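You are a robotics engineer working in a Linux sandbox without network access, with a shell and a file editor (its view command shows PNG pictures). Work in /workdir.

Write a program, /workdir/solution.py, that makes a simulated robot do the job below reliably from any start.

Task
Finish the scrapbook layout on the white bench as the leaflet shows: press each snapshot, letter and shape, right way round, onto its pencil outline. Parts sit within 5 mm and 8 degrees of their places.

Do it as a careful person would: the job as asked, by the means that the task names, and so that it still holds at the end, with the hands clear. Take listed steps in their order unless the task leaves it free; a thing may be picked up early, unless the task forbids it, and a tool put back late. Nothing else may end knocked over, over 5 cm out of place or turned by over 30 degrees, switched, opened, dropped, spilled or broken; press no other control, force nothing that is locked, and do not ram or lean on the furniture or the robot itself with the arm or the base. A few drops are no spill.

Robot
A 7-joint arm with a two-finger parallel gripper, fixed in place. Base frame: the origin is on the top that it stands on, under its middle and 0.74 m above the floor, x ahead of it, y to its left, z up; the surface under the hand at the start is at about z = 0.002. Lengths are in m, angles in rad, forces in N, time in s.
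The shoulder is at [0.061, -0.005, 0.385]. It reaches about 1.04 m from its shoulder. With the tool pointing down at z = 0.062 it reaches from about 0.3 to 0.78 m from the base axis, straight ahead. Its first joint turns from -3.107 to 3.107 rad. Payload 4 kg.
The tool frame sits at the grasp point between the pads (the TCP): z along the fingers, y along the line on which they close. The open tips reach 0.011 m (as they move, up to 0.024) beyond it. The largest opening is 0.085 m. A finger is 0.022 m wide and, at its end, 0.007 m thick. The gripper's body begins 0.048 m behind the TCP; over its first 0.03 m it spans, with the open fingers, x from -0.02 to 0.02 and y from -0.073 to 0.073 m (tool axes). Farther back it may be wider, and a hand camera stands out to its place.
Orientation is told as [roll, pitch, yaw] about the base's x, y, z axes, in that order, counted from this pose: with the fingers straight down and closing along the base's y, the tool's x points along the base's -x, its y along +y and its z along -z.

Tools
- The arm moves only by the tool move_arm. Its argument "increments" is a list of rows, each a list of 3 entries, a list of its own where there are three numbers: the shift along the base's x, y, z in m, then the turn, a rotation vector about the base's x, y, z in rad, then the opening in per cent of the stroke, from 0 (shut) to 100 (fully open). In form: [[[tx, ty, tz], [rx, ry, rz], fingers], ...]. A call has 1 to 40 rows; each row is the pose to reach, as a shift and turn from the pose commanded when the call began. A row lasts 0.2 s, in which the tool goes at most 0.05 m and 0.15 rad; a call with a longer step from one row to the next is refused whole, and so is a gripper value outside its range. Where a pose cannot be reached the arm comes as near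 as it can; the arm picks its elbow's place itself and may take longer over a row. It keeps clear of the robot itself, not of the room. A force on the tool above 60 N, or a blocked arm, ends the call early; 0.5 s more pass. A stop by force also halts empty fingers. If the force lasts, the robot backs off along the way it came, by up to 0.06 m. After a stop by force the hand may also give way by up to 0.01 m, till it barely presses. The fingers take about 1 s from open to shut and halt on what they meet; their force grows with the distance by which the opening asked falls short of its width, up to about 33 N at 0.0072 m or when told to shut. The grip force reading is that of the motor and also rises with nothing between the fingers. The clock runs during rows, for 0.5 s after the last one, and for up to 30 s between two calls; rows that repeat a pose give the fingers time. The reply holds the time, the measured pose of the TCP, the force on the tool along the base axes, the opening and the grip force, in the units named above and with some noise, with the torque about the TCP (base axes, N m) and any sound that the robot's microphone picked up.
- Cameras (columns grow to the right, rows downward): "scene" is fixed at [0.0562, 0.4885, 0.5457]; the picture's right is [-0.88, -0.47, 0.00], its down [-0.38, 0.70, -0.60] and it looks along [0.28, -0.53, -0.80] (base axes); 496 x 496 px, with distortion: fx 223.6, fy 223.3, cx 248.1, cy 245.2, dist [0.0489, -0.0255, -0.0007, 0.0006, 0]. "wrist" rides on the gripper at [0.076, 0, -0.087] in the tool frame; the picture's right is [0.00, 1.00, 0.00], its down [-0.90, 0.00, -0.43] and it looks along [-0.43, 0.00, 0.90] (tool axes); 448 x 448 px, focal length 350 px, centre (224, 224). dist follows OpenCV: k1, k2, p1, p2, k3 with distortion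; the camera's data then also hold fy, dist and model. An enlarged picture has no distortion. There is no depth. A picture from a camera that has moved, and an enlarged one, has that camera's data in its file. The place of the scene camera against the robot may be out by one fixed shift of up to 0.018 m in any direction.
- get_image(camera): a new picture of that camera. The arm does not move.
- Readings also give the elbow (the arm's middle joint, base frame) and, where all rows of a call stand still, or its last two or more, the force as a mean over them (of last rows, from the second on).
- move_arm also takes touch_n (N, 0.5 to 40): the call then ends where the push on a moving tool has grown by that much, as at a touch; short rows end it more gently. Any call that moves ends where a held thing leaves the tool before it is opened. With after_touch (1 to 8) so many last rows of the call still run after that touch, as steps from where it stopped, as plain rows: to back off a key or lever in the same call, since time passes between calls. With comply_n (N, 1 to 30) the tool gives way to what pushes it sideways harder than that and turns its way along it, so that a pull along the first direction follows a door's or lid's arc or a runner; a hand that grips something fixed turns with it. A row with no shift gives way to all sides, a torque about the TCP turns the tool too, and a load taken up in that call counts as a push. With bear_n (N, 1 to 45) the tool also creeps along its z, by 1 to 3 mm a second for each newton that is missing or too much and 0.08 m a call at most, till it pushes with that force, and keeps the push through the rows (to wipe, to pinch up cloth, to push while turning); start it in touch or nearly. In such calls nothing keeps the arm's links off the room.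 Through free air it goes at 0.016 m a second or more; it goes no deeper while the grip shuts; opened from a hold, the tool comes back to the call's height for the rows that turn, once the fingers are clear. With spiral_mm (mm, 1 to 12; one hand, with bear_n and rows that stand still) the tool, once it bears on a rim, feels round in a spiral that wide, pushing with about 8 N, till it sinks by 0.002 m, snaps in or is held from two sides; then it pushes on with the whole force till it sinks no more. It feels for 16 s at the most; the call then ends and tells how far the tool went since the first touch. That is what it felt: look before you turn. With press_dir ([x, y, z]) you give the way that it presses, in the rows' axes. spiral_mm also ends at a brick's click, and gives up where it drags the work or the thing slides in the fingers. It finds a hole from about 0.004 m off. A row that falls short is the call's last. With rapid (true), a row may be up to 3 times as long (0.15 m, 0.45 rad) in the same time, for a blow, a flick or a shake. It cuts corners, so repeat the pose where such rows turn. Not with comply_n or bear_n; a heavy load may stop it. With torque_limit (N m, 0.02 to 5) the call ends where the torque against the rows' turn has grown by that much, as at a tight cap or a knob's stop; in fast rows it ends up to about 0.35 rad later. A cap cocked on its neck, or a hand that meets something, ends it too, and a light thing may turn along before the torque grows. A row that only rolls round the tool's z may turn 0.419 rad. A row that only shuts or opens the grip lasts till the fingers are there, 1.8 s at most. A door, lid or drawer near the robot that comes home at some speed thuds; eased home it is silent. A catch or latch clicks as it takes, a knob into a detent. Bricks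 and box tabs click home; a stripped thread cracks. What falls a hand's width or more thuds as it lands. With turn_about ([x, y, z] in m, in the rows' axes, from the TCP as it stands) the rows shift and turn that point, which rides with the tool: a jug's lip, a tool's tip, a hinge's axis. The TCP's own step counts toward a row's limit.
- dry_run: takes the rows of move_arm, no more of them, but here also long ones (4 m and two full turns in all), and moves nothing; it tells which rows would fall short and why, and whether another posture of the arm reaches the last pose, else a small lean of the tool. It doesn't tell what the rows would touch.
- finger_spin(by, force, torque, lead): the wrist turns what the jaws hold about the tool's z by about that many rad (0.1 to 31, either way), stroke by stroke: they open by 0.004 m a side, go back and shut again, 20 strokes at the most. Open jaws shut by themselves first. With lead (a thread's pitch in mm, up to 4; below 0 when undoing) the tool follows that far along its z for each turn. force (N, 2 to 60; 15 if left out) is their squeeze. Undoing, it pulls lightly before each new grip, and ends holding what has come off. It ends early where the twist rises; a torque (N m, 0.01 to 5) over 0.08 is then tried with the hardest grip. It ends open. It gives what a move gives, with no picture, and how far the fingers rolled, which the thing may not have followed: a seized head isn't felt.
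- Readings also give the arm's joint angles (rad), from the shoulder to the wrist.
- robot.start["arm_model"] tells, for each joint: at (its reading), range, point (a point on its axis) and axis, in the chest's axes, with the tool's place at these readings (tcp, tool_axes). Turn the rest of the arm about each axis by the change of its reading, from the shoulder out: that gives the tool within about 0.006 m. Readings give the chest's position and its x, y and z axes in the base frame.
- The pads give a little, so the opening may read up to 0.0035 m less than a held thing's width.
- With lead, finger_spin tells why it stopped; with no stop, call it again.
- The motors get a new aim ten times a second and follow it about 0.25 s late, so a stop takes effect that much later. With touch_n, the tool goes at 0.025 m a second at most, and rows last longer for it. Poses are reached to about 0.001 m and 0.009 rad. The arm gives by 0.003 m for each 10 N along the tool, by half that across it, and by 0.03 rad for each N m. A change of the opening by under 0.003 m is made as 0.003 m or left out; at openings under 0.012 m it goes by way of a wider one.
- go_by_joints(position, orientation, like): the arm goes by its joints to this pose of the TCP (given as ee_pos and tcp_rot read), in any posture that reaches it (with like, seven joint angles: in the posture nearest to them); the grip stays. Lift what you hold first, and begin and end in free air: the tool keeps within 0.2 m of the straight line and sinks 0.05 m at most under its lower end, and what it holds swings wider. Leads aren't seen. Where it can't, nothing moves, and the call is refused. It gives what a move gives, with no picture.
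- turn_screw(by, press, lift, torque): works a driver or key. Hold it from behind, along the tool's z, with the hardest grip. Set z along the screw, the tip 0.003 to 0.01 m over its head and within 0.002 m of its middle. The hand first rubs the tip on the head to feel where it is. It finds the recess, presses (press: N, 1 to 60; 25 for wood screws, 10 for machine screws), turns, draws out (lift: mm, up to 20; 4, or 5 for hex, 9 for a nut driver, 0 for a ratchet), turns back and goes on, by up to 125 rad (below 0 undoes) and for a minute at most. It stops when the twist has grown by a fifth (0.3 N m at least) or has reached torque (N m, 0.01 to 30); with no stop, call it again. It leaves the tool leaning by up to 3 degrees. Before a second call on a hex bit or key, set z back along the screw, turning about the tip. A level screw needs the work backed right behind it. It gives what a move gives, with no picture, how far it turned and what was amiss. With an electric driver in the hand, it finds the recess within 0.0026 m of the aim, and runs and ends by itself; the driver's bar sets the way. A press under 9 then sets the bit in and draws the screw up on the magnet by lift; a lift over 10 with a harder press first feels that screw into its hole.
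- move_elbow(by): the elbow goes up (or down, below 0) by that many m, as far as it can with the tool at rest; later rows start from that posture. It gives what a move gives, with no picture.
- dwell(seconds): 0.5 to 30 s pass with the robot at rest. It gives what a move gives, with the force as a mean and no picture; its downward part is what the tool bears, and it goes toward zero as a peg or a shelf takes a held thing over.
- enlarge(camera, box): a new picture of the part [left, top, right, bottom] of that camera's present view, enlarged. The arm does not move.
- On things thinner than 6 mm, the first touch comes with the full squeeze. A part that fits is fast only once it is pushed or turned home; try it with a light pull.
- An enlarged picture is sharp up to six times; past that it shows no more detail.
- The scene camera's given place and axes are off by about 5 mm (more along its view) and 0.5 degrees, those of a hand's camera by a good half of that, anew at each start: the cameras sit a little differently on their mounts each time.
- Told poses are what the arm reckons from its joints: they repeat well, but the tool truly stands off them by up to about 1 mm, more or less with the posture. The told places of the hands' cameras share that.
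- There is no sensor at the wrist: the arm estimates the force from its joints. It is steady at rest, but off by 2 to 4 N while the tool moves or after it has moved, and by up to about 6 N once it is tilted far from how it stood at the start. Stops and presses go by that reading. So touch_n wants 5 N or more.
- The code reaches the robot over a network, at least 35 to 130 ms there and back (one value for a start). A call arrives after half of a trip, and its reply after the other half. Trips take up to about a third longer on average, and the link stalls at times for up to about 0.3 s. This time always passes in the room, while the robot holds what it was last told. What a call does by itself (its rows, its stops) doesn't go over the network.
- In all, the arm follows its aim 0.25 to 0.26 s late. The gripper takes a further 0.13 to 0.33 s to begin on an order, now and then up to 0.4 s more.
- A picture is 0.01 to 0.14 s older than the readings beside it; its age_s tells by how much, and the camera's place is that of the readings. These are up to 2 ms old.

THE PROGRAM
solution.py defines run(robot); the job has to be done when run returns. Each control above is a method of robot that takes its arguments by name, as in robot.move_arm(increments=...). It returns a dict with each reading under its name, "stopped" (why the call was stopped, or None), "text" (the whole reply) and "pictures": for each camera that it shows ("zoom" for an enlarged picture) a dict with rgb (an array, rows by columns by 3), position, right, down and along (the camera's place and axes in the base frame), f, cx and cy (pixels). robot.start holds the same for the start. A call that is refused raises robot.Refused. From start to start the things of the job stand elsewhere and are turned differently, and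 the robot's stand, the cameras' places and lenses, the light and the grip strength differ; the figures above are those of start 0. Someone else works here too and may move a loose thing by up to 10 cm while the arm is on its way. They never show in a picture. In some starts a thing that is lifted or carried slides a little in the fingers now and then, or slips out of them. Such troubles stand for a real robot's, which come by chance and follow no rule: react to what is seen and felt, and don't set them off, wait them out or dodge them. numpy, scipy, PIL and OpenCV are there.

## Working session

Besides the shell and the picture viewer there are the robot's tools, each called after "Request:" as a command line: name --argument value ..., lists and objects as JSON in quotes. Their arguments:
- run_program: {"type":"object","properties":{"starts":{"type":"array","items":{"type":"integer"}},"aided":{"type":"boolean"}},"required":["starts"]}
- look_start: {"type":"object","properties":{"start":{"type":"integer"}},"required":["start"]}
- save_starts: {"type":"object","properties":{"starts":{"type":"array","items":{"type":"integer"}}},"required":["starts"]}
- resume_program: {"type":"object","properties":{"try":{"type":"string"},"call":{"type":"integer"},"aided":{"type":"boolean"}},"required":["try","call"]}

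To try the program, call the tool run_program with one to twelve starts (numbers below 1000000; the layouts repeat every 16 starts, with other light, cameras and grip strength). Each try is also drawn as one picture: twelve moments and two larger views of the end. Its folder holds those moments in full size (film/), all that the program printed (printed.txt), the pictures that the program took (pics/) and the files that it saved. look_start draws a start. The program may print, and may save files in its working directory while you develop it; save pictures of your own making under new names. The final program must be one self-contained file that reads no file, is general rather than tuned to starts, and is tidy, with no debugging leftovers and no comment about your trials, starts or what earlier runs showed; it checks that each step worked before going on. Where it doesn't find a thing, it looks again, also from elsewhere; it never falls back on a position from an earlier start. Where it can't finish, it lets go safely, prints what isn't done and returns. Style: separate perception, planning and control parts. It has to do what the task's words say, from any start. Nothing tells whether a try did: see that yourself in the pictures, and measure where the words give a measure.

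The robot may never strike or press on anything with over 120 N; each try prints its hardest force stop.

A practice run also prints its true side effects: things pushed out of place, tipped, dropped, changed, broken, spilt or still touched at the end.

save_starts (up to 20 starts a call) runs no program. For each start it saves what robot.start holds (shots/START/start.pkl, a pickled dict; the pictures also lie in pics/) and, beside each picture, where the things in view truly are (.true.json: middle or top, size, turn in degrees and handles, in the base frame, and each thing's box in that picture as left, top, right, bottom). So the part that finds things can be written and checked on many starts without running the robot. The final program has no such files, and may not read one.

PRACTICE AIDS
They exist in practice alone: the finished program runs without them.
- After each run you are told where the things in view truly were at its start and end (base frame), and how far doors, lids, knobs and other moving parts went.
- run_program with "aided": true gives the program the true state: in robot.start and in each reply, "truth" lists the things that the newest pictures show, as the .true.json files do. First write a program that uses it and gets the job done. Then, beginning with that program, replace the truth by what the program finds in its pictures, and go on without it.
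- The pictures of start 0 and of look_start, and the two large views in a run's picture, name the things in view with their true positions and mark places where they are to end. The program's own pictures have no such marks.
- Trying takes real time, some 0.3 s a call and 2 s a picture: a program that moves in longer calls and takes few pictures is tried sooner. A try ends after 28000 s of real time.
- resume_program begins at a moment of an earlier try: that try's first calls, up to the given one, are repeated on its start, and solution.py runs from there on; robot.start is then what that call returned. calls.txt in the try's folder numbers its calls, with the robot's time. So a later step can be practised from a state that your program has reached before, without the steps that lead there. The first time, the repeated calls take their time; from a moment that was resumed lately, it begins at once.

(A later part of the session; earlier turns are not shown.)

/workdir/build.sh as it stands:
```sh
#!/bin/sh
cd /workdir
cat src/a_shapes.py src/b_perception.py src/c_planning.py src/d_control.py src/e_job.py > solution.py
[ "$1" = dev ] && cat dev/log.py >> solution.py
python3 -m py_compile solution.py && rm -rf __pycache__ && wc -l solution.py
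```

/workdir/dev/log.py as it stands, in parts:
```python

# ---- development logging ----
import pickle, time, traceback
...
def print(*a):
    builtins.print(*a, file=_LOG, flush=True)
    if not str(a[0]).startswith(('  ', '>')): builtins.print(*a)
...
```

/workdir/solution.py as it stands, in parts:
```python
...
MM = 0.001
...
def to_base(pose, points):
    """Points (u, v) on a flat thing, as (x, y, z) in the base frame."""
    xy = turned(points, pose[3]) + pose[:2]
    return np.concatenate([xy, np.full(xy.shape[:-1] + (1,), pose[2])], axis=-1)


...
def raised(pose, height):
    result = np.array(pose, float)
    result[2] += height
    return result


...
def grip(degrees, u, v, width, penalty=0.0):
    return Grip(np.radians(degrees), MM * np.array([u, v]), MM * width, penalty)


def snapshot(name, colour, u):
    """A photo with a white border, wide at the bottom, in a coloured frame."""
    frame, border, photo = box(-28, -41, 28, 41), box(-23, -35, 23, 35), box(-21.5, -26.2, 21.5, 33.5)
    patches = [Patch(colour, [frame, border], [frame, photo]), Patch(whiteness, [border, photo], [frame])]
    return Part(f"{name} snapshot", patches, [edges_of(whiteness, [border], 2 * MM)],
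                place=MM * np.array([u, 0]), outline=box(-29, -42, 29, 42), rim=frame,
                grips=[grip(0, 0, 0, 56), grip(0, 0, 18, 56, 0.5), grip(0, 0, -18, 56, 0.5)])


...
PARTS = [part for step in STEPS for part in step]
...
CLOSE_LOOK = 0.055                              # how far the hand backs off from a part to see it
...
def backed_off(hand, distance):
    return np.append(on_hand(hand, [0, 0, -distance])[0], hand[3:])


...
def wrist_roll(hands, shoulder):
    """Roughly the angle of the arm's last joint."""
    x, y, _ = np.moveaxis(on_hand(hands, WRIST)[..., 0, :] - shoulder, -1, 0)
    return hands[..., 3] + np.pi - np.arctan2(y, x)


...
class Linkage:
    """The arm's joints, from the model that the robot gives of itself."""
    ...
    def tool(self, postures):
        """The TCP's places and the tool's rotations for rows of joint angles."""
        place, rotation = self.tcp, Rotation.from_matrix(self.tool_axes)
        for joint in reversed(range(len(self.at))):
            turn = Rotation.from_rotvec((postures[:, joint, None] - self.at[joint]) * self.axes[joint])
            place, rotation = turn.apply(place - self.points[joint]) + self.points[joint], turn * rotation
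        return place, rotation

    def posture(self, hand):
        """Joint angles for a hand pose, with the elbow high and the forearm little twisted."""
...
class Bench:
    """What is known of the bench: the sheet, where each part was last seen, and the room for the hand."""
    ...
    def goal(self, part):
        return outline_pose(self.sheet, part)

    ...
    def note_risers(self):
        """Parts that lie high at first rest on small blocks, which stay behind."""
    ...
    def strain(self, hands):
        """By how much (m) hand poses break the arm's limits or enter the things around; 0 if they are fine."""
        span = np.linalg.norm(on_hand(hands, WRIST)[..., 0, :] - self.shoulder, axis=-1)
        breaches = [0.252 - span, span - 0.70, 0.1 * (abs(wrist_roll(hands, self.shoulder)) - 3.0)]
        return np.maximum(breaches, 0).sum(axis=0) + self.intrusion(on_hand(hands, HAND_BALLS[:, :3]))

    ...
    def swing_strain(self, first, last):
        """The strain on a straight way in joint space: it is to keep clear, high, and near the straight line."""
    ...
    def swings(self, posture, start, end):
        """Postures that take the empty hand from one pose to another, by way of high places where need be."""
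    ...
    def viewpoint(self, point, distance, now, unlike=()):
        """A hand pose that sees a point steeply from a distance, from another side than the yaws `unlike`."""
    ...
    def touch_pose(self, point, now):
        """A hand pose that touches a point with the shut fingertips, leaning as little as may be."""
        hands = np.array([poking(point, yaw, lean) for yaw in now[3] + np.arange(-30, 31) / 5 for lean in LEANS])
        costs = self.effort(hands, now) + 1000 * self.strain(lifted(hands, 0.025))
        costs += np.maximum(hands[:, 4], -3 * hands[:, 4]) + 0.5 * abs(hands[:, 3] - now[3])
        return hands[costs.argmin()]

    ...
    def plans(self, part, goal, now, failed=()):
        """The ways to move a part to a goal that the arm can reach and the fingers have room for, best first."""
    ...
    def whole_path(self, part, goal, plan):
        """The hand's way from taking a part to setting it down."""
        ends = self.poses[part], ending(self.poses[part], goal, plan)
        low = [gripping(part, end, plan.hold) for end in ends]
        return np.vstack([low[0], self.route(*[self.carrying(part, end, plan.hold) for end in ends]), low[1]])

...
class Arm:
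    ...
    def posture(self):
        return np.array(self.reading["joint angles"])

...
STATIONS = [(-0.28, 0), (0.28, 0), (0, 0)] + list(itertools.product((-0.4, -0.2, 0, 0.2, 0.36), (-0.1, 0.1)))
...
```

```bash
cd /workdir && cat > dev/t4.py <<'E'
import time,pickle
exec(open('solution.py').read().split('# ---- development')[0])
np.set_printoptions(precision=3,suppress=True,linewidth=200)
Q=dict(C=(-291,8),R=(-357,86),O=(-225,-70),P=(-357,8),F=(-357,-70),U=(-291,86),N=(-225,8),heart=(-291,-73),flower=(-225,86),teal=(282,80),pink=(235,-40),green=(330,-40))
key=lambda p:p.name.replace('letter ','').replace(' snapshot','')
for k,S in ((0,[0.31,0.12,0.004,-np.pi/2]),(1,[0.31,0.17,0.004,-np.pi/2]),(9,[0.31,0.02,0.004,-np.pi/2]),(3,[0.375,-0.064,0.004,-2.356])):
    st=pickle.load(open(f'shots/{k}/start.pkl','rb')); L=Linkage(st)
    b=Bench(L); b.sheet=S=np.array(S)
    for p in PARTS: b.poses[p]=np.append(to_base(raised(S,0.007+p.thickness),MM*np.array(Q[key(p)])),S[3])
    b.note_risers(); now=np.array(st['ee_pos']+[0,0]); q=np.array(st['joint angles']); print('SHEET',S)
    def go(v):
        global now,q
        t=time.time(); w=b.swings(q,now,v); legs=list(zip([q]+w,w)); now=v; q=w[-1]
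        return f'legs {len(w)} strain {max(b.swing_strain(*l) for l in legs)*1e3:.1f} rad {sum(abs(l[1]-l[0]).max() for l in legs):.1f} q {q.round(2)} ikerr {np.linalg.norm(L.tool(q[None])[0][0]-v[:3])*1e3:.1f} cpu {time.time()-t:.1f}'
    sides=[]
    for d in (0.34,0.24,0.2):
        v=b.viewpoint(S,d,now,sides); sides.append(v[3]); print(' view',v,b.strain(v),go(v))
    for s_ in STATIONS:
        v=b.viewpoint(to_base(S,s_),0.34,now); r=go(v)
        if 'legs 1 strain 0.0' not in r: print(' station',s_,v,b.strain(v),r)
    for p in PARTS:
        t=time.time(); pl=b.plans(p,b.goal(p),now); t=time.time()-t
        if not pl: print(p.name,'NONE'); continue
        h=pl[0].hold; path=b.whole_path(p,b.goal(p),pl[0]); look=backed_off(path[0],CLOSE_LOOK)
        tp=b.touch_pose(b.goal(p),backed_off(path[-1],CLOSE_LOOK))
        print(key(p),'grip',round(np.degrees(h.grip.angle)),'yaw',path[0][3].round(2),path[-1][3].round(2),'lean',h.lean,'tip',round(h.tip*1e3,1),'roll',wrist_roll(path[[0,-1]],b.shoulder).round(1),'strain',(b.strain(path).max()*1e3).round(1),'press',tp[3:],go(look))
        now=backed_off(tp,CLOSE_LOOK); q=L.posture(now); b.poses[p]=b.goal(p)
E
python3 dev/t4.py
```

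```text
SHEET [ 0.31   0.12   0.004 -1.571]
 view [ 0.309  0.122  0.235 -1.2    0.3  ] 0.0 legs 1 strain 0.0 rad 0.6 q [ 0.09  0.26 -0.04  2.29 -0.44  0.72  2.16] ikerr 0.0 cpu 0.0
 view [ 0.3    0.128  0.136 -3.8    0.3  ] 0.0 legs 1 strain 0.0 rad 3.9 q [ 1.21  0.58  0.51  2.51  0.32  0.07 -1.74] ikerr 0.2 cpu 0.1
 view [ 0.31   0.119  0.098 -5.2    0.1  ] 0.0 legs 1 strain 0.0 rad 0.9 q [ 0.55  0.66  0.06  2.34  0.09  0.23 -2.64] ikerr 0.0 cpu 0.0
green grip 0 yaw -3.14 -3.14 lean 0.0 tip -2.0 roll [ 0.8 -0.1] strain 0.0 press [-3.142  0.   ] legs 1 strain 0.0 rad 1.3 q [-0.79  0.7   0.    2.36  0.    0.08  0.79] ikerr 0.0 cpu 0.0
pink grip 0 yaw -3.14 -3.14 lean -0.1 tip -2.0 roll [ 0.4 -0.4] strain 0.0 press [-3.142  0.   ] legs 1 strain 0.0 rad 0.5 q [-0.39  0.7   0.06  2.43  0.04  0.1   0.4 ] ikerr 0.0 cpu 0.0
teal grip 0 yaw -3.14 -3.14 lean 0.0 tip -2.0 roll [ 0.4 -0.7] strain 0.0 press [-3.142  0.   ] legs 1 strain 0.0 rad 0.9 q [-0.46  0.74  0.    2.13  0.    0.27  0.46] ikerr 0.0 cpu 0.0
P grip 90 yaw -1.57 -1.57 lean 0.0 tip -2.0 roll [0.5 1.2] strain 0.0 press [-1.571  0.   ] legs 1 strain 0.0 rad 1.2 q [1.08 0.94 0.   1.48 0.   0.72 0.49] ikerr 0.0 cpu 0.0
O grip 90 yaw -1.57 -1.57 lean 0.0 tip -2.0 roll [0.5 1.2] strain 0.0 press [-1.571  0.   ] legs 1 strain 0.0 rad 0.8 q [1.09 0.75 0.   2.06 0.   0.33 0.48] ikerr 0.0 cpu 0.0
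R grip 90 yaw -1.57 -1.57 lean 0.0 tip -2.0 roll [0.6 1.1] strain 0.0 press [-1.571  0.   ] legs 1 strain 0.0 rad 0.8 q [0.96 1.01 0.   1.31 0.   0.83 0.61] ikerr 0.0 cpu 0.0
C grip 90 yaw -1.57 -1.57 lean 0.0 tip -2.0 roll [0.6 1. ] strain 0.0 press [-1.571  0.   ] legs 1 strain 0.0 rad 0.5 q [1.01 0.85 0.   1.72 0.   0.56 0.56] ikerr 0.0 cpu 0.0
N grip 90 yaw -1.57 -1.57 lean 0.7 tip -2.0 roll [1.1 2.5] strain 0.2 press [-1.571  0.7  ] legs 2 strain 0.0 rad 1.5 q [ 0.27  0.99 -0.14  2.39  0.91 -0.71  0.4 ] ikerr 0.0 cpu 0.2
U grip 90 yaw -1.57 -1.57 lean 0.8 tip -2.0 roll [1.1 2.5] strain 0.2 press [-1.371  0.8  ] legs 2 strain 0.0 rad 3.2 q [ 0.37  1.03 -0.03  2.1   1.18 -0.77 -0.  ] ikerr 0.0 cpu 0.2
F grip 90 yaw -4.71 -4.71 lean 0.4 tip -2.0 roll [-2.9 -2.6] strain 0.0 press [-4.712  0.4  ] legs 2 strain 0.0 rad 5.9 q [ 1.3   1.18  0.02  0.97  0.09  1.37 -2.89] ikerr 0.0 cpu 0.1
flower grip 0 yaw -3.14 -3.14 lean 0.0 tip -2.0 roll [-0.8 -1. ] strain 0.0 press [-3.142  0.   ] legs 1 strain 0.0 rad 2.1 q [ 0.8   0.85  0.    1.74  0.    0.56 -0.8 ] ikerr 0.0 cpu 0.0
heart grip 0 yaw -3.14 -3.14 lean 0.0 tip -2.0 roll [-1.2 -0.1] strain 0.0 press [-3.142  0.   ] legs 1 strain 0.0 rad 1.7 q [ 1.15  0.81  0.    1.85  0.    0.48 -1.15] ikerr 0.0 cpu 0.0
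SHEET [ 0.31   0.17   0.004 -1.571]
 view [ 0.309  0.172  0.235 -1.     0.3  ] 0.0 legs 1 strain 0.0 rad 1.2 q [ 0.27  0.31 -0.04  2.2  -0.41  0.75  2.15] ikerr 0.0 cpu 0.0
 view [ 0.311  0.17   0.137 -3.2    0.2  ] 0.0 legs 1 strain 0.0 rad 3.0 q [ 0.95  0.52  0.28  2.48  0.03  0.02 -0.81] ikerr 0.0 cpu 0.0
 view [ 0.309  0.179  0.098 -4.6    0.2  ] 0.0 legs 1 strain 0.0 rad 1.7 q [ 0.86  0.7   0.11  2.22  0.25  0.36 -2.47] ikerr 0.0 cpu 0.0
green grip 0 yaw -3.14 -3.14 lean 0.0 tip -2.0 roll [ 0.7 -0.3] strain 0.0 press [-3.142  0.   ] legs 1 strain 0.0 rad 1.7 q [-0.79  0.71 -0.18  2.45  1.65  0.11 -1.  ] ikerr 0.3 cpu 0.0
pink grip 0 yaw -3.14 -3.14 lean -0.2 tip -2.0 roll [ 0.2 -0.5] strain 0.0 press [-3.142  0.   ] legs 1 strain 0.0 rad 0.5 q [-0.2   0.72  0.04  2.37  0.07  0.25  0.16] ikerr 0.0 cpu 0.0
teal grip 0 yaw -3.14 -3.14 lean 0.0 tip -2.0 roll [ 0.3 -0.8] strain 0.0 press [-3.142  0.   ] legs 1 strain 0.0 rad 0.9 q [-0.33  0.72  0.    2.19  0.    0.22  0.33] ikerr 0.0 cpu 0.0
P grip 90 yaw -1.57 -1.57 lean 0.0 tip -2.0 roll [0.4 1.1] strain 0.0 press [-1.571  0.   ] legs 1 strain 0.0 rad 1.3 q [ 1.12  1.02 -0.    1.29 -0.    0.84  0.45] ikerr 0.0 cpu 0.0
O grip 90 yaw -1.57 -1.57 lean 0.0 tip -2.0 roll [0.4 1.1] strain 0.0 press [-1.571  0.   ] legs 1 strain 0.0 rad 0.7 q [1.14 0.79 0.   1.91 0.   0.44 0.43] ikerr 0.0 cpu 0.0
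R grip 90 yaw -1.57 -1.57 lean 0.0 tip -2.0 roll [0.6 1. ] strain 0.0 press [-1.571  0.   ] legs 1 strain 0.0 rad 0.9 q [ 1.    1.09 -0.    1.1  -0.    0.95  0.57] ikerr 0.0 cpu 0.0
C grip 90 yaw -1.57 -1.57 lean 0.0 tip -2.0 roll [0.5 0.9] strain 0.0 press [-1.571  0.   ] legs 1 strain 0.0 rad 0.5 q [1.06 0.91 0.   1.56 0.   0.67 0.51] ikerr 0.0 cpu 0.0
N grip 90 yaw -4.71 -4.71 lean 0.5 tip -2.0 roll [-2.7 -2.6] strain 0.0 press [-4.712  0.5  ] legs 1 strain 0.0 rad 3.7 q [ 1.16  1.16  0.04  1.1   0.17  1.35 -2.79] ikerr 0.0 cpu 0.0
U grip 90 yaw -4.71 -4.71 lean 0.4 tip -2.0 roll [-2.6 -2.6] strain 0.0 press [-4.712  0.4  ] legs 2 strain 0.0 rad 2.0 q [ 1.07  1.3   0.04  0.69  0.16  1.51 -2.67] ikerr 0.0 cpu 0.1
F grip 90 yaw -1.57 -1.57 lean -0.2 tip -2.0 roll [0.3 0.6] strain 0.0 press [-1.571 -0.3  ] legs 2 strain 0.0 rad 3.2 q [1.29 1.11 0.01 1.07 0.05 1.15 0.27] ikerr 0.0 cpu 0.2
flower grip 0 yaw -3.14 -3.14 lean 0.0 tip -2.0 roll [-0.9 -1.1] strain 0.0 press [-3.142  0.   ] legs 1 strain 0.0 rad 1.2 q [ 0.86  0.9   0.    1.6   0.    0.65 -0.86] ikerr 0.0 cpu 0.0
heart grip 0 yaw -3.14 -3.14 lean 0.0 tip -2.0 roll [-1.2 -0.2] strain 0.0 press [-3.142  0.   ] legs 1 strain 0.0 rad 0.7 q [ 1.19  0.87  0.    1.68  0.    0.59 -1.19] ikerr 0.0 cpu 0.0
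SHEET [ 0.31   0.02   0.004 -1.571]
 view [ 0.31   0.022  0.235 -1.6    0.3  ] 0.0 legs 1 strain 0.0 rad 1.3 q [-0.31  0.21 -0.03  2.36 -0.46  0.69  2.19] ikerr 0.0 cpu 0.0
 view [ 0.309  0.032  0.136 -4.6    0.3  ] 0.0 legs 1 strain 0.0 rad 4.7 q [ 0.63  0.56  0.21  2.44  0.61  0.3  -2.5 ] ikerr 0.0 cpu 0.0
 view [ 0.32   0.019  0.098 -3.2    0.   ] 0.0 legs 1 strain 0.0 rad 2.4 q [ 0.07  0.64  0.    2.47  0.    0.03 -0.13] ikerr 0.0 cpu 0.0
green grip 0 yaw -3.14 -3.14 lean 0.0 tip -2.0 roll [1.  0.3] strain 0.0 press [-3.142  0.   ] legs 1 strain 0.0 rad 0.3 q [-0.98  0.74  0.    2.11  0.    0.29  0.98] ikerr 0.0 cpu 0.0
pink grip 0 yaw -3.14 -3.14 lean -0.1 tip -2.0 roll [ 0.7 -0.1] strain 0.0 press [-3.142 -0.1  ] legs 1 strain 0.0 rad 2.0 q [-0.67  0.71  0.06  2.26  0.1   0.25  0.63] ikerr 0.0 cpu 0.0
teal grip 0 yaw -3.14 -3.14 lean 0.0 tip -2.0 roll [ 0.7 -0.4] strain 0.0 press [-3.142  0.   ] legs 1 strain 0.0 rad 0.7 q [-0.67  0.79  0.    1.95  0.    0.4   0.67] ikerr 0.0 cpu 0.0
P grip 90 yaw -1.57 -1.57 lean 0.0 tip -2.0 roll [0.6 1.5] strain 0.0 press [-1.571  0.   ] legs 1 strain 0.0 rad 1.0 q [0.97 0.82 0.   1.81 0.   0.51 0.6 ] ikerr 0.0 cpu 0.0
O grip 90 yaw -1.57 -1.57 lean 0.0 tip -2.0 roll [0.6 1.4] strain 0.0 press [-1.571  0.   ] legs 1 strain 0.0 rad 0.9 q [0.93 0.69 0.   2.34 0.   0.11 0.64] ikerr 0.0 cpu 0.0
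R grip 90 yaw -1.57 -1.57 lean 0.0 tip -2.0 roll [0.7 1.3] strain 0.0 press [-1.571  0.   ] legs 1 strain 0.0 rad 0.7 q [0.85 0.88 0.   1.64 0.   0.62 0.73] ikerr 0.0 cpu 0.0
C grip 90 yaw -1.57 -1.57 lean 0.0 tip -2.0 roll [0.7 1.2] strain 0.0 press [-1.571  0.   ] legs 1 strain 0.0 rad 0.6 q [0.87 0.76 0.   2.01 0.   0.37 0.7 ] ikerr 0.0 cpu 0.0
N grip 90 yaw -1.57 -1.57 lean 0.4 tip -2.0 roll [1.1 2.6] strain 0.0 press [-1.571  0.5  ] legs 1 strain 0.0 rad 0.5 q [ 0.09  0.83 -0.37  2.41  0.5  -0.23  0.75] ikerr 0.0 cpu 0.0
U grip 90 yaw -1.57 -1.57 lean 0.6 tip -2.0 roll [1.2 2.6] strain 0.0 press [-1.571  0.6  ] legs 2 strain 0.0 rad 2.0 q [-0.19  1.06 -0.68  2.16  0.19 -0.07  1.23] ikerr 0.0 cpu 0.2
F grip 90 yaw -4.71 -4.71 lean 0.7 tip -2.0 roll [-2.9 -2.5] strain 0.0 press [-4.712  0.7  ] legs 2 strain 0.0 rad 5.9 q [ 1.3   1.27  0.03  0.97  0.16  1.58 -2.91] ikerr 0.0 cpu 0.2
flower grip 0 yaw 0.0 0.0 lean 0.3 tip -2.0 roll [2.6 2.7] strain 0.0 press [0.  0.3] legs 2 strain 0.0 rad 5.8 q [ 0.48  0.91 -0.04  1.63 -0.15  0.87  2.75] ikerr 0.0 cpu 0.1
heart grip 0 yaw -3.14 -3.14 lean 0.0 tip -2.0 roll [-1.1  0.2] strain 0.0 press [-3.142  0.   ] legs 1 strain 0.0 rad 3.9 q [ 1.03  0.73  0.    2.15  0.    0.26 -1.03] ikerr 0.0 cpu 0.0
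SHEET [ 0.375 -0.064  0.004 -2.356]
 view [ 0.375 -0.062  0.235 -1.8    0.3  ] 0.0 legs 1 strain 0.0 rad 1.1 q [-0.51  0.34 -0.04  2.15 -0.41  0.76  2.12] ikerr 0.0 cpu 0.0
 view [ 0.376 -0.064  0.137 -3.2    0.2  ] 0.0 legs 1 strain 0.0 rad 2.0 q [-0.29  0.52 -0.07  2.45  0.02 -0.03  0.16] ikerr 0.0 cpu 0.0
 view [ 0.373 -0.046  0.096 -4.6    0.3  ] 0.0 legs 1 strain 0.0 rad 2.0 q [ 0.44  0.73  0.4   2.34  0.29  0.12 -1.87] ikerr 0.0 cpu 0.0
green grip 0 yaw -3.93 -3.93 lean 0.0 tip -2.0 roll [ 0.6 -0.3] strain 0.0 press [-3.927  0.   ] legs 1 strain 0.0 rad 0.4 q [-1.38  0.7  -0.    2.43 -0.    0.02  0.6 ] ikerr 0.0 cpu 0.0
pink grip 0 yaw -3.93 -3.93 lean -0.1 tip -2.0 roll [ 0.2 -0.5] strain 0.0 press [-3.927  0.   ] legs 1 strain 0.0 rad 0.5 q [-0.98  0.7   0.03  2.44  0.02  0.1   0.2 ] ikerr 0.0 cpu 0.0
teal grip 0 yaw -3.93 -3.93 lean 0.0 tip -2.0 roll [ 0.3 -0.8] strain 0.0 press [-3.927  0.   ] legs 1 strain 0.0 rad 0.9 q [-1.08  0.73 -0.    2.15 -0.    0.26  0.3 ] ikerr 0.0 cpu 0.0
P grip 90 yaw -2.36 -2.36 lean 0.0 tip -2.0 roll [0.5 1.1] strain 0.0 press [-2.356  0.   ] legs 1 strain 0.0 rad 1.3 q [0.31 1.04 0.   1.22 0.   0.88 0.48] ikerr 0.0 cpu 0.0
O grip 90 yaw -2.36 -2.36 lean 0.0 tip -2.0 roll [0.5 1.1] strain 0.0 press [-2.356  0.   ] legs 1 strain 0.0 rad 0.7 q [ 0.33  0.81 -0.    1.86 -0.    0.48  0.46] ikerr 0.0 cpu 0.0
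R grip 90 yaw -2.36 -2.36 lean 0.0 tip -2.0 roll [0.6 1. ] strain 0.0 press [-2.356  0.   ] legs 1 strain 0.0 rad 0.9 q [0.2  1.13 0.   1.02 0.   1.   0.58] ikerr 0.0 cpu 0.0
C grip 90 yaw -2.36 -2.36 lean 0.0 tip -2.0 roll [0.5 0.9] strain 0.0 press [-2.356  0.   ] legs 1 strain 0.0 rad 0.5 q [0.25 0.93 0.   1.5  0.   0.71 0.54] ikerr 0.0 cpu 0.0
N grip 90 yaw -5.5 -5.5 lean 0.4 tip -2.0 roll [-2.7 -2.5] strain 0.0 press [-5.498  0.4  ] legs 1 strain 0.0 rad 3.7 q [ 0.33  1.1   0.04  1.18  0.16  1.22 -2.75] ikerr 0.0 cpu 0.0
U grip 90 yaw -5.5 -5.5 lean 0.3 tip -2.0 roll [-2.6 -2.5] strain 0.0 press [-5.498  0.3  ] legs 2 strain 0.0 rad 1.8 q [ 0.25  1.24  0.03  0.8   0.13  1.37 -2.63] ikerr 0.0 cpu 0.1
F grip 90 yaw -2.36 -2.36 lean -0.2 tip -2.0 roll [0.3 0.6] strain 0.0 press [-2.356 -0.2  ] legs 2 strain 0.0 rad 3.0 q [0.48 1.14 0.01 1.   0.05 1.19 0.29] ikerr 0.0 cpu 0.1
flower grip 0 yaw -3.93 -3.93 lean 0.0 tip -2.0 roll [-0.9 -1. ] strain 0.0 press [-3.927  0.   ] legs 1 strain 0.0 rad 1.3 q [ 0.06  0.92  0.    1.53  0.    0.69 -0.85] ikerr 0.0 cpu 0.0
heart grip 0 yaw -3.93 -3.93 lean 0.0 tip -2.0 roll [-1.2 -0.2] strain 0.0 press [-3.927  0.   ] legs 1 strain 0.0 rad 0.7 q [ 0.38  0.89  0.    1.63  0.    0.62 -1.16] ikerr 0.0 cpu 0.0
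```

```bash
cd /workdir && ./build.sh dev
```

```text
1348 solution.py
```

Request:
run_program --starts '[1,3,9]' --aided true

```text
start 1: the program ran to its end; ended at 805 s after 574 calls; force stops 0; side effects: none; picture: runs/010_start1/film.png
truly, at the start (base frame, m): foam sticker c middle [0.318, 0.461, 0.014], turned -90.0 degrees; foam sticker r middle [0.396, 0.527, 0.014], turned -90.0 degrees; foam sticker o middle [0.24, 0.395, 0.014], turned -90.0 degrees; foam sticker p middle [0.318, 0.527, 0.014], turned -90.0 degrees; foam sticker f middle [0.24, 0.527, 0.014], turned -90.0 degrees; foam sticker u middle [0.396, 0.461, 0.014], turned -90.0 degrees; foam sticker n middle [0.318, 0.395, 0.014], turned -90.0 degrees; teal framed snapshot middle [0.39, -0.112, 0.014], turned -90.0 degrees; pink framed snapshot middle [0.27, -0.065, 0.014], turned -90.0 degrees; green framed snapshot middle [0.27, -0.16, 0.014], turned -90.0 degrees; red foam heart middle [0.237, 0.461, 0.014], turned -90.0 degrees; blue foam flower middle [0.396, 0.395, 0.015], turned -90.0 degrees
truly, at the end (base frame, m): foam sticker c middle [0.412, 0.281, 0.008], turned -91.0 degrees; foam sticker r middle [0.415, 0.243, 0.008], turned -88.0 degrees; foam sticker o middle [0.416, 0.203, 0.008], turned -91.0 degrees; foam sticker p middle [0.419, 0.161, 0.008], turned -92.0 degrees; foam sticker f middle [0.205, 0.139, 0.008], turned -88.0 degrees; foam sticker u middle [0.207, 0.099, 0.008], turned -89.0 degrees; foam sticker n middle [0.209, 0.059, 0.008], turned -90.0 degrees; teal framed snapshot middle [0.307, 0.259, 0.007], turned -89.0 degrees; pink framed snapshot middle [0.311, 0.17, 0.007], turned -89.0 degrees; green framed snapshot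 middle [0.315, 0.083, 0.007], turned -89.0 degrees; red foam heart middle [0.418, 0.076, 0.007], turned -90.0 degrees; blue foam flower middle [0.2, 0.256, 0.008], turned -87.0 degrees; pencil marked layout sheet middle [0.311, 0.171, 0.004], turned -90.0 degrees; scrapbook layout leaflet middle [0.589, 0.12, 0.133], turned -90.0 degrees
While laying the letter U: stopped in row 15: the held thing left the tool; the commanded pose is now the measured one
While laying the letter F: stopped in row 4: the held thing left the tool; the commanded pose is now the measured one
While laying the letter F: stopped in row 10: the held thing left the tool; the commanded pose is now the measured one
While laying the letter F: it slipped out of the fingers
All parts are pressed onto their outlines.
real 1043 cpu 82 calls 574

start 3: the program ran to its end; ended at 496 s after 243 calls; force stops 0; side effects: none; picture: runs/010_start3/film.png
truly, at the start (base frame, m): foam sticker c middle [0.586, 0.136, 0.014], turned -135.0 degrees; foam sticker r middle [0.688, 0.128, 0.014], turned -135.0 degrees; foam sticker o middle [0.484, 0.145, 0.014], turned -135.0 degrees; foam sticker p middle [0.633, 0.183, 0.014], turned -135.0 degrees; foam sticker f middle [0.578, 0.238, 0.014], turned -135.0 degrees; foam sticker u middle [0.641, 0.081, 0.014], turned -135.0 degrees; foam sticker n middle [0.54, 0.09, 0.014], turned -135.0 degrees; teal framed snapshot middle [0.232, -0.32, 0.014], turned -135.0 degrees; pink framed snapshot middle [0.18, -0.202, 0.014], turned -135.0 degrees; green framed snapshot middle [0.113, -0.269, 0.014], turned -135.0 degrees; red foam heart middle [0.529, 0.194, 0.014], turned -135.0 degrees; blue foam flower middle [0.595, 0.035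, 0.015], turned -135.0 degrees; scrapbook layout leaflet middle [0.63, -0.187, 0.133], turned -134.0 degrees; pencil marked layout sheet middle [0.375, -0.064, 0.004], turned -135.0 degrees
truly, at the end (base frame, m): foam sticker c middle [0.586, 0.136, 0.014], turned -135.0 degrees; foam sticker r middle [0.688, 0.128, 0.014], turned -135.0 degrees; foam sticker p middle [0.633, 0.183, 0.014], turned -135.0 degrees; foam sticker u middle [0.641, 0.081, 0.014], turned -135.0 degrees; foam sticker n middle [0.54, 0.09, 0.014], turned -135.0 degrees; teal framed snapshot middle [0.232, -0.32, 0.014], turned -135.0 degrees; pink framed snapshot middle [0.18, -0.202, 0.014], turned -135.0 degrees; green framed snapshot middle [0.113, -0.269, 0.014], turned -135.0 degrees; blue foam flower middle [0.595, 0.035, 0.015], turned -135.0 degrees; pencil marked layout sheet middle [0.375, -0.064, 0.004], turned -135.0 degrees; scrapbook layout leaflet middle [0.63, -0.187, 0.133], turned -134.0 degrees
While finding the sheet: the fingertips do not meet the sheet where it is seen
While finding the sheet: the fingertips do not meet the sheet where it is seen
While finding the sheet: the fingertips do not meet the sheet where it is seen
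While finding the sheet: the fingertips do not meet the sheet where it is seen
While finding the sheet: the fingertips do not meet the sheet where it is seen
While finding the sheet: the fingertips do not meet the sheet where it is seen
While finding the sheet: the fingertips do not meet the sheet where it is seen
While finding the sheet: the fingertips do not meet the sheet where it is seen
Giving up: finding the sheet failed
Not done: green snapshot, pink snapshot, teal snapshot, letter P, letter O, letter R, letter C, letter N, letter U, letter F, flower, heart
real 501 cpu 44 calls 243

start 9: the program ran to its end; ended at 773 s after 546 calls; force stops 0; side effects: none; picture: runs/010_start9/film.png
truly, at the start (base frame, m): foam sticker c middle [0.318, 0.311, 0.014], turned -90.0 degrees; foam sticker r middle [0.396, 0.377, 0.014], turned -90.0 degrees; foam sticker o middle [0.24, 0.245, 0.014], turned -90.0 degrees; foam sticker p middle [0.318, 0.377, 0.014], turned -90.0 degrees; foam sticker f middle [0.24, 0.377, 0.014], turned -90.0 degrees; foam sticker u middle [0.396, 0.311, 0.014], turned -90.0 degrees; foam sticker n middle [0.318, 0.245, 0.014], turned -90.0 degrees; teal framed snapshot middle [0.39, -0.262, 0.014], turned -90.0 degrees; pink framed snapshot middle [0.27, -0.215, 0.014], turned -90.0 degrees; green framed snapshot middle [0.27, -0.31, 0.014], turned -90.0 degrees; red foam heart middle [0.237, 0.311, 0.014], turned -90.0 degrees; blue foam flower middle [0.396, 0.245, 0.015], turned -90.0 degrees; pencil marked layout sheet middle [0.31, 0.02, 0.004], turned -90.0 degrees
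truly, at the end (base frame, m): foam sticker c middle [0.417, 0.126, 0.008], turned -91.0 degrees; foam sticker r middle [0.417, 0.087, 0.008], turned -93.0 degrees; foam sticker o middle [0.417, 0.048, 0.008], turned -90.0 degrees; foam sticker p middle [0.417, 0.007, 0.008], turned -91.0 degrees; foam sticker f middle [0.204, -0.008, 0.008], turned -90.0 degrees; foam sticker u middle [0.204, -0.049, 0.008], turned -89.0 degrees; foam sticker n middle [0.203, -0.089, 0.008], turned -90.0 degrees; teal framed snapshot middle [0.31, 0.108, 0.007], turned -90.0 degrees; pink framed snapshot middle [0.31, 0.02, 0.007], turned -90.0 degrees; green framed snapshot middle [0.31, -0.069, 0.007], turned -90.0 degrees; red foam heart middle [0.413, -0.079, 0.007], turned -90.0 degrees; blue foam flower middle [0.204, 0.109, 0.008], turned -90.0 degrees; pencil marked layout sheet middle [0.311, 0.02, 0.004], turned -90.0 degrees; scrapbook layout leaflet middle [0.587, 0.04, 0.133], turned -89.0 degrees
While laying the letter U: stopped in row 2: the held thing left the tool; the commanded pose is now the measured one
While laying the heart: stopped in row 3: the held thing left the tool; the commanded pose is now the measured one
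While laying the heart: no hold on the heart can be reached
All parts are pressed onto their outlines.
real 991 cpu 85 calls 546
```

```bash
cd /workdir; ls runs
```

```text
002_start3
003_start0
004_start0
005_start0
006_start0
007_start0
008_start0
009_start0
010_start1
010_start3
010_start9
```

```bash
cd /workdir && head -40 runs/010_start3/log.txt | cut -c1-250; echo; grep -n "calibrate\|TRUTH\|^While\|^>.*sheet\|REFUSED" runs/010_start1/log.txt runs/010_start9/log.txt | cut -c1-250
```

```text
> find_sheet
  #1 pic get_image
  #2 t4.6 J0.02 [0.3806, -0.0623, 0.2308] [-0.002, 0.297, -1.8] F [1.3, -0.8, -0.2] w 0.0851 0.1 q [-0.52, 0.36, -0.07, 2.14, -0.39, 0.75, 2.1] el 0.78   T
  #3 t5.6 n2 [0.3805, -0.0621, 0.2307] [0.003, 0.304, -1.798] F [1.1, -0.8, 0.0] w 0.0851 0.1 q [-0.53, 0.36, -0.08, 2.14, -0.4, 0.75, 2.12] el 0.78   T
  #4 pic get_image
  #5 t14.1 J0.16 [0.3752, -0.0669, 0.1472] [0.002, 0.196, 3.087] F [-0.7, -0.4, -0.4] w 0.0851 0.1 q [-0.3, 0.48, -0.06, 2.44, -0.17, 0.03, 0.36] el 0.76   T
  #6 t15.1 n2 [0.3758, -0.0662, 0.1472] [-0.005, 0.201, 3.077] F [-0.8, 0.3, -0.7] w 0.0851 0.0 q [-0.31, 0.48, -0.08, 2.44, -0.18, 0.02, 0.35] el 0.76   T
  #7 pic get_image
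  #8 t22.4 J0.14 [0.3724, -0.0481, 0.1069] [-0.004, 0.3, 1.682] F [-1.0, 1.3, 0.2] w 0.0851 0.1 q [0.44, 0.7, 0.42, 2.35, 0.25, 0.14, -1.83] el 0.7   T
  #9 t23.4 n2 [0.3725, -0.0482, 0.107] [-0.004, 0.3, 1.682] F [-0.9, 1.5, 0.1] w 0.0851 0.1 q [0.44, 0.7, 0.42, 2.35, 0.25, 0.14, -1.83] el 0.7   T
  #10 pic get_image
  #11 t26.7 J0.01 [0.3714, -0.1256, 0.0791] [0.004, 0.0, 1.683] F [0.9, 0.8, 1.2] w 0.0851 0.0 q [-0.39, 0.73, 0.0, 2.23, -0.0, 0.18, -1.07] el 0.7   T
  #12 t28.2 n2 [0.371, -0.1263, 0.0664] [-0.001, -0.002, 1.684] F [0.6, 0.3, -0.4] w 0.0 8.8 q [-0.39, 0.77, -0.0, 2.24, -0.0, 0.14, -1.06] el 0.69   T
  #13 t29.4 n3 [0.3711, -0.1263, 0.0665] [-0.001, -0.002, 1.684] F [0.9, 0.2, -0.3] w 0.0 15.0 q [-0.39, 0.77, -0.0, 2.24, -0.0, 0.14, -1.06] el 0.69   T
  #14 t33.1 n14T [0.3713, -0.1262, 0.0282] [-0.001, -0.002, 1.684] F [-0.3, 0.3, 1.1] w 0.0 10.9 q [-0.39, 0.88, -0.0, 2.22, -0.01, 0.03, -1.06] el 0.65 stopped in row 14: the force on the tool changed by as much as was ask  T
  #15 t34.6 n5 [0.3711, -0.1261, 0.0666] [-0.001, -0.002, 1.684] F [-0.3, 0.6, 0.4] w 0.0 14.5 q [-0.39, 0.77, 0.0, 2.24, -0.02, 0.14, -1.05] el 0.69   T
  #16 t36.0 n4 [0.4343, -0.064, 0.067] [0.0, -0.002, 1.684] F [-0.4, 0.1, -0.4] w 0.0 15.1 q [-0.15, 0.79, 0.04, 2.09, -0.11, 0.26, -1.18] el 0.68   T
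  #17 t37.2 n3 [0.4343, -0.0643, 0.0672] [-0.001, -0.002, 1.684] F [-0.2, 0.2, -0.4] w 0.0 15.0 q [-0.15, 0.79, 0.04, 2.09, -0.11, 0.26, -1.18] el 0.68   T
  #18 t40.8 n14T [0.4341, -0.064, 0.028] [-0.001, -0.002, 1.684] F [-1.1, 1.2, 0.6] w 0.0 11.3 q [-0.16, 0.9, 0.02, 2.08, -0.12, 0.16, -1.17] el 0.65 stopped in row 14: the force on the tool changed by as much as was ask  T
  #19 t42.4 n5 [0.4337, -0.0645, 0.0666] [-0.001, -0.002, 1.684] F [0.0, 0.5, -0.2] w 0.0 14.6 q [-0.15, 0.79, 0.04, 2.1, -0.12, 0.26, -1.17] el 0.68   T
  #20 t43.6 n3 [0.4341, -0.064, 0.079] [-0.001, -0.002, 1.684] F [-0.3, 0.7, 0.4] w 0.0 14.6 q [-0.14, 0.76, 0.04, 2.09, -0.12, 0.29, -1.17] el 0.69   T
  #21 t45.2 J0.05 [0.4058, -0.1765, 0.0794] [-0.001, -0.003, 1.684] F [-0.2, 0.3, 0.3] w 0.0 15.2 q [-0.47, 0.77, 0.01, 2.06, -0.04, 0.31, -0.94] el 0.69   T
  #22 t46.1 n2 [0.406, -0.176, 0.0664] [-0.001, -0.002, 1.684] F [-1.0, -0.2, -0.4] w 0.0 15.3 q [-0.47, 0.8, 0.02, 2.06, -0.05, 0.28, -0.94] el 0.68   T
  #23 t47.3 n3 [0.406, -0.176, 0.0663] [-0.001, -0.002, 1.684] F [-0.8, -0.4, -0.1] w 0.0 14.9 q [-0.47, 0.8, 0.01, 2.06, -0.05, 0.28, -0.94] el 0.68   T
  #24 t50.9 n14T [0.4062, -0.176, 0.0281] [0.005, 0.004, 1.684] F [-0.6, 0.7, 2.0] w 0.0 10.9 q [-0.45, 0.9, 0.02, 2.05, -0.06, 0.19, -0.94] el 0.65 stopped in row 14: the force on the tool changed by as much as was ask  T
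  #25 t52.5 n5 [0.4055, -0.1759, 0.0674] [-0.003, 0.005, 1.684] F [0.6, 0.0, 0.6] w 0.0 15.3 q [-0.46, 0.79, 0.02, 2.07, -0.06, 0.27, -0.93] el 0.68   T
While finding the sheet: the fingertips do not meet the sheet where it is seen
> let_go
  #26 t53.6 n3 [0.4055, -0.1759, 0.0671] [-0.003, 0.004, 1.684] F [0.6, 0.1, 0.6] w 0.0 15.5 q [-0.46, 0.8, 0.02, 2.07, -0.06, 0.27, -0.93] el 0.68   T
> find_sheet
  #27 t54.6 n2 [0.4055, -0.1759, 0.0786] [-0.003, 0.005, 1.684] F [0.3, 0.5, 0.6] w 0.0 14.7 q [-0.45, 0.77, 0.03, 2.07, -0.06, 0.3, -0.93] el 0.69   T
  #28 t58.2 J0.01 [0.406, -0.1763, 0.4003] [-0.005, 0.004, 1.684] F [-1.5, 0.2, 1.0] w 0.0 15.0 q [-0.46, 0.2, 0.01, 1.65, -0.0, 1.28, -0.98] el 0.8   T
  #29 t59.1 n2 [0.4053, -0.1755, 0.3996] [0.004, 0.007, 1.684] F [-1.5, 0.2, 1.1] w 0.0 15.3 q [-0.46, 0.2, 0.01, 1.65, 0.0, 1.29, -0.99] el 0.8   T
  #30 t62.5 J0.24 [0.3348, 0.0683, 0.4488] [0.005, 0.298, 1.882] F [-0.1, 0.6, 0.2] w 0.0 15.5 q [0.32, -0.03, -0.22, 1.8, 0.28, 1.46, -1.85] el 0.8   T
  #31 t63.4 n2 [0.3356, 0.0688, 0.4486] [-0.005, 0.302, 1.885] F [0.1, 0.1, 0.0] w 0.0465 0.1 q [0.32, -0.04, -0.23, 1.8, 0.29, 1.45, -1.85] el 0.81   T
  #32 pic get_image
  #33 t69.9 J0.02 [0.3745, -0.0629, 0.2464] [-0.003, 0.304, 1.88] F [-0.8, 1.0, 1.5] w 0.0851 0.1 q [0.11, 0.24, 0.04, 2.26, 0.5, 0.63, -1.75] el 0.79   T
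  #34 t70.8 n2 [0.3738, -0.0622, 0.2465] [0.0, 0.296, 1.881] F [-0.6, 0.9, 1.9] w 0.0851 0.1 q [0.1, 0.24, 0.03, 2.26, 0.49, 0.63, -1.73] el 0.79   T
  #35 pic get_image
  #36 t79.9 J0.22 [0.3749, -0.0604, 0.1472] [0.0, 0.195, -2.999] F [0.1, 0.8, 0.6] w 0.0851 0.0 q [-0.4, 0.49, -0.18, 2.43, 0.17, 0.04, 0.23] el 0.76   T

runs/010_start1/log.txt:1:> find_sheet
runs/010_start1/log.txt:16:    calibrate [0.3093 0.1673 0.004  4.7058] -> [0.3104 0.1698 0.004  4.7509] mount [-0.002496, -0.032047, -0.117253, -0.000204, 0.011055, -0.04411] 0.8610752688172043
runs/010_start1/log.txt:428:While laying the letter U: stopped in row 15: the held thing left the tool; the commanded pose is now the measured one
runs/010_start1/log.txt:486:While laying the letter F: stopped in row 4: the held thing left the tool; the commanded pose is now the measured one
runs/010_start1/log.txt:510:While laying the letter F: stopped in row 10: the held thing left the tool; the commanded pose is now the measured one
runs/010_start1/log.txt:589:While laying the letter F: it slipped out of the fingers
runs/010_start1/log.txt:594:  TRUTH moved foam sticker f [0.217, 0.383, 0.012] -90.0 -> [0.18, 0.405, 0.007] -100.0 0
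runs/010_start1/log.txt:596:  TRUTH moved foam sticker f [0.18, 0.405, 0.007] -100.0 -> [0.174, 0.409, 0.006] -99.0 0
runs/010_start9/log.txt:1:> find_sheet
runs/010_start9/log.txt:16:    calibrate [0.3083 0.0197 0.0039 4.7115] -> [0.3101 0.0199 0.0039 4.7114] mount [0.000943, -0.030708, -0.109804, 0.001459, -0.00191, 0.00013] 0.8679982631350412
runs/010_start9/log.txt:422:While laying the letter U: stopped in row 2: the held thing left the tool; the commanded pose is now the measured one
runs/010_start9/log.txt:584:While laying the heart: stopped in row 3: the held thing left the tool; the commanded pose is now the measured one
runs/010_start9/log.txt:740:While laying the heart: no hold on the heart can be reached
```

```bash
cd /workdir && head -60 runs/010_start1/log.txt | cut -c1-250
```

```text
> find_sheet
  #1 pic get_image
  #2 t4.8 J0.00 [0.3149, 0.1696, 0.2308] [-0.003, 0.302, -1.004] F [2.8, 0.5, -0.1] w 0.0852 0.0 q [0.26, 0.33, -0.04, 2.19, -0.41, 0.75, 2.16] el 0.78   T
  #3 t5.8 n2 [0.3148, 0.1696, 0.2309] [0.002, 0.296, -0.995] F [2.2, 0.9, -0.3] w 0.0852 0.1 q [0.26, 0.33, -0.05, 2.2, -0.41, 0.74, 2.16] el 0.78   T
  #4 pic get_image
  #5 t21.9 J0.05 [0.3103, 0.1672, 0.1303] [0.0, 0.199, 3.084] F [0.7, -0.7, -0.3] w 0.0852 0.2 q [0.62, 0.55, -0.14, 2.47, 1.65, 0.22, -2.43] el 0.74   T
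  #6 t22.9 n2 [0.3105, 0.1673, 0.1304] [0.0, 0.199, 3.084] F [0.7, -0.8, -0.2] w 0.0852 0.0 q [0.62, 0.55, -0.14, 2.47, 1.65, 0.22, -2.43] el 0.74   T
  #7 pic get_image
  #8 t28.0 J0.05 [0.3085, 0.176, 0.0913] [0.002, 0.203, 1.682] F [0.8, 0.3, 0.5] w 0.0852 0.0 q [0.88, 0.72, 0.14, 2.22, 0.2, 0.34, -2.41] el 0.7   T
  #9 t29.0 n2 [0.3083, 0.1761, 0.0913] [-0.005, 0.197, 1.681] F [1.0, -0.3, 0.0] w 0.0852 0.1 q [0.88, 0.71, 0.15, 2.23, 0.2, 0.32, -2.42] el 0.7   T
  #10 pic get_image
  #11 t30.5 n4 [0.3487, 0.1237, 0.0496] [0.002, -0.002, 1.686] F [2.6, -0.6, 0.4] w 0.0045 0.9 q [0.39, 0.82, -0.01, 2.3, 0.3, 0.03, -2.16] el 0.67   T
  #12 t31.7 n3 [0.3489, 0.1237, 0.0495] [0.002, 0.0, 1.686] F [2.7, -0.3, 0.6] w 0.0 32.8 q [0.39, 0.82, -0.01, 2.3, 0.3, 0.03, -2.16] el 0.67   T
  #13 t34.2 n14T [0.3485, 0.1238, 0.0281] [0.002, 0.0, 1.686] F [0.9, 1.1, 2.1] w 0.0 34.2 q [0.41, 0.88, 0.01, 2.29, 0.29, -0.04, -2.15] el 0.65 stopped in row 9: the force on the tool changed by as much as was aske  T
  #14 t35.4 n3 [0.3492, 0.123, 0.0492] [0.002, 0.0, 1.686] F [2.6, -0.5, 0.4] w 0.0 32.3 q [0.39, 0.82, -0.01, 2.3, 0.29, 0.03, -2.14] el 0.67   T
    calibrate [0.3093 0.1673 0.004  4.7058] -> [0.3104 0.1698 0.004  4.7509] mount [-0.002496, -0.032047, -0.117253, -0.000204, 0.011055, -0.04411] 0.8610752688172043
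> survey 
  #15 t37.1 n3 [0.3493, 0.1233, 0.0683] [0.0, 0.0, 1.686] F [1.7, 0.0, -0.8] w 0.0 32.7 q [0.37, 0.76, -0.04, 2.3, 0.28, 0.09, -2.13] el 0.69   T
  #16 t40.8 J0.02 [0.301, 0.4482, 0.2353] [-0.002, 0.302, 2.482] F [1.8, -0.2, 0.4] w 0.0 32.4 q [1.26, 0.7, 0.03, 1.46, 0.3, 1.1, -2.05] el 0.71   T
  #17 t41.8 n2 [0.3013, 0.4484, 0.2343] [-0.002, 0.302, 2.482] F [2.0, -1.1, 0.7] w 0.0453 0.0 q [1.26, 0.7, 0.03, 1.46, 0.3, 1.09, -2.06] el 0.71   T
  #18 pic get_image
  #19 pic enlarge
    sight letter P [0.2369 0.5223 0.0175 4.7537] like 0.82 share 0.64 dguess [ 0.9 -2.2  3.5  0.2] err [-81.1  -4.7  -0.5   2.4] tilt 0
    sight letter O [0.2386 0.5175 0.0229 4.7444] like 0.20 share 0.15 dguess [ 1.7 -4.9  5.4 -0.5] err [ -1.4 122.5   4.9   1.8] tilt 0
    sight letter R [0.2371 0.5212 0.0178 4.7528] like 0.63 share 0.49 dguess [ 0.2 -1.1  0.3 -0.1] err [-158.9   -5.8   -0.2    2.3] tilt 0
    sight letter C [0.2391 0.5163 0.0242 4.5835] like 0.32 share 0.15 dguess [ 2.2 -6.   6.8 -9.8] err [-78.9  55.3   6.2  -7.4] tilt 0
    sight letter N [0.2369 0.5213 0.0174 4.7507] like 0.45 share 0.27 dguess [-0.  -1.  -0.  -0.2] err [-81.1 126.3  -0.6   2.2] tilt 0
    sight letter U [0.2433 0.5127 0.0416 4.7559] like 0.35 share 0.32 dguess [ 6.4 -9.7 24.1  0.1] err [-152.7   51.7   23.6    2.5] tilt 0
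    sight letter F [0.2371 0.5229 0.0183 4.7491] like 0.98 share 1.00 dguess [ 0.2  0.6  0.8 -0.3] err [-2.9 -4.1  0.3  2.1] tilt 0
  #20 pic enlarge
    sight letter P [0.3922 0.5309 0.0162 4.7497] like 0.83 share 0.71 dguess [-0.2 -0.2  2.2 -0.1] err [74.2  3.9 -1.8  2.1] tilt 0
    sight letter O [0.3914 0.5258 0.0218 4.8277] like 0.31 share 0.24 dguess [-0.8 -5.   5.6  4.5] err [151.4 130.8   3.8   6.6] tilt 0
    sight letter R [0.3921 0.5292 0.0177 4.7529] like 0.99 share 1.00 dguess [-0.2 -1.7  1.5  0.2] err [-3.9  2.2 -0.3  2.3] tilt 0
  #21 pic enlarge
    sight letter P [0.3146 0.5261 0.018  4.7517] like 0.99 share 1.00 dguess [-7.8 -5.   4.   0. ] err [-3.4 -0.9  0.   2.3] tilt 0
  #22 pic enlarge
    sight letter O [0.2424 0.3919 0.0187 4.754 ] like 0.99 share 1.00 dguess [1.5 1.  4.8 0.2] err [ 2.4 -3.1  0.7  2.4] tilt 0
  #23 pic enlarge
    sight letter R [0.3921 0.5292 0.0177 4.7531] like 0.99 share 1.00 dguess [-1.  -2.3  3.7  0.1] err [-3.9  2.2 -0.3  2.3] tilt 0
  #24 pic enlarge
    sight letter C [0.3172 0.4605 0.0187 4.7513] like 0.99 share 1.00 dguess [ 0.1 -0.8  4.8  0. ] err [-0.8 -0.5  0.7  2.2] tilt 0
  #25 pic enlarge
    sight letter N [0.3198 0.395  0.018  4.7541] like 0.99 share 1.00 dguess [0.2 0.5 4.  0.2] err [ 1.8 -0.  -0.   2.4] tilt 0
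  #26 pic enlarge
    sight letter U [0.3945 0.4636 0.0185 4.7527] like 0.99 share 1.00 dguess [-0.3 -1.1  4.5  0.1] err [-1.5  2.6  0.5  2.3] tilt 0
  #27 pic enlarge
    sight letter F [0.2371 0.5229 0.0182 4.7496] like 0.98 share 1.00 dguess [ 1.1 -1.4  4.3 -0.1] err [-2.9 -4.1  0.2  2.1] tilt 0
  #28 pic enlarge
    sight flower [0.3973 0.3981 0.0185 4.7528] like 0.89 share 0.92 dguess [-0.6  0.1  4.5  0.1] err [ 1.3  3.1 -0.5  2.3] tilt 0
  #29 pic enlarge
    sight heart [0.237  0.4573 0.019  4.7512] like 0.97 share 1.00 dguess [ 1.  -1.1  5.   0. ] err [ 0.  -3.7  1.   2.2] tilt 0
  #30 t57.2 J0.05 [0.341, -0.1253, 0.2338] [0.0, 0.195, 2.485] F [3.5, 1.6, 1.1] w 0.0852 0.0 q [-0.31, 0.18, 0.06, 2.38, 0.1, 0.4, -0.37] el 0.8   T
  #31 t58.2 n2 [0.3411, -0.1252, 0.2335] [0.002, 0.204, 2.485] F [2.3, 2.2, 1.0] w 0.0852 0.1 q [-0.3, 0.18, 0.07, 2.38, 0.12, 0.39, -0.39] el 0.8   T
  #32 pic get_image
  #33 pic enlarge
    sight green snapshot [ 0.2713 -0.1625  0.018   4.7527] like 0.92 share 1.00 dguess [ 0.2 -0.   4.1  0.1] err [ 1.3 -2.5  1.   2.3] tilt 0
  #34 pic enlarge
    sight pink snapshot [ 0.2675 -0.0681  0.018   4.7523] like 0.89 share 1.00 dguess [ 1.3 -0.6  4.1  0.1] err [-2.5 -3.1  1.   2.3] tilt 0
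  #35 pic enlarge
    sight teal snapshot [ 0.3886 -0.1101  0.0185  4.7524] like 0.86 share 1.00 dguess [-0.1 -0.1  4.6  0.1] err [-1.4  1.9  1.5  2.3] tilt 0
```

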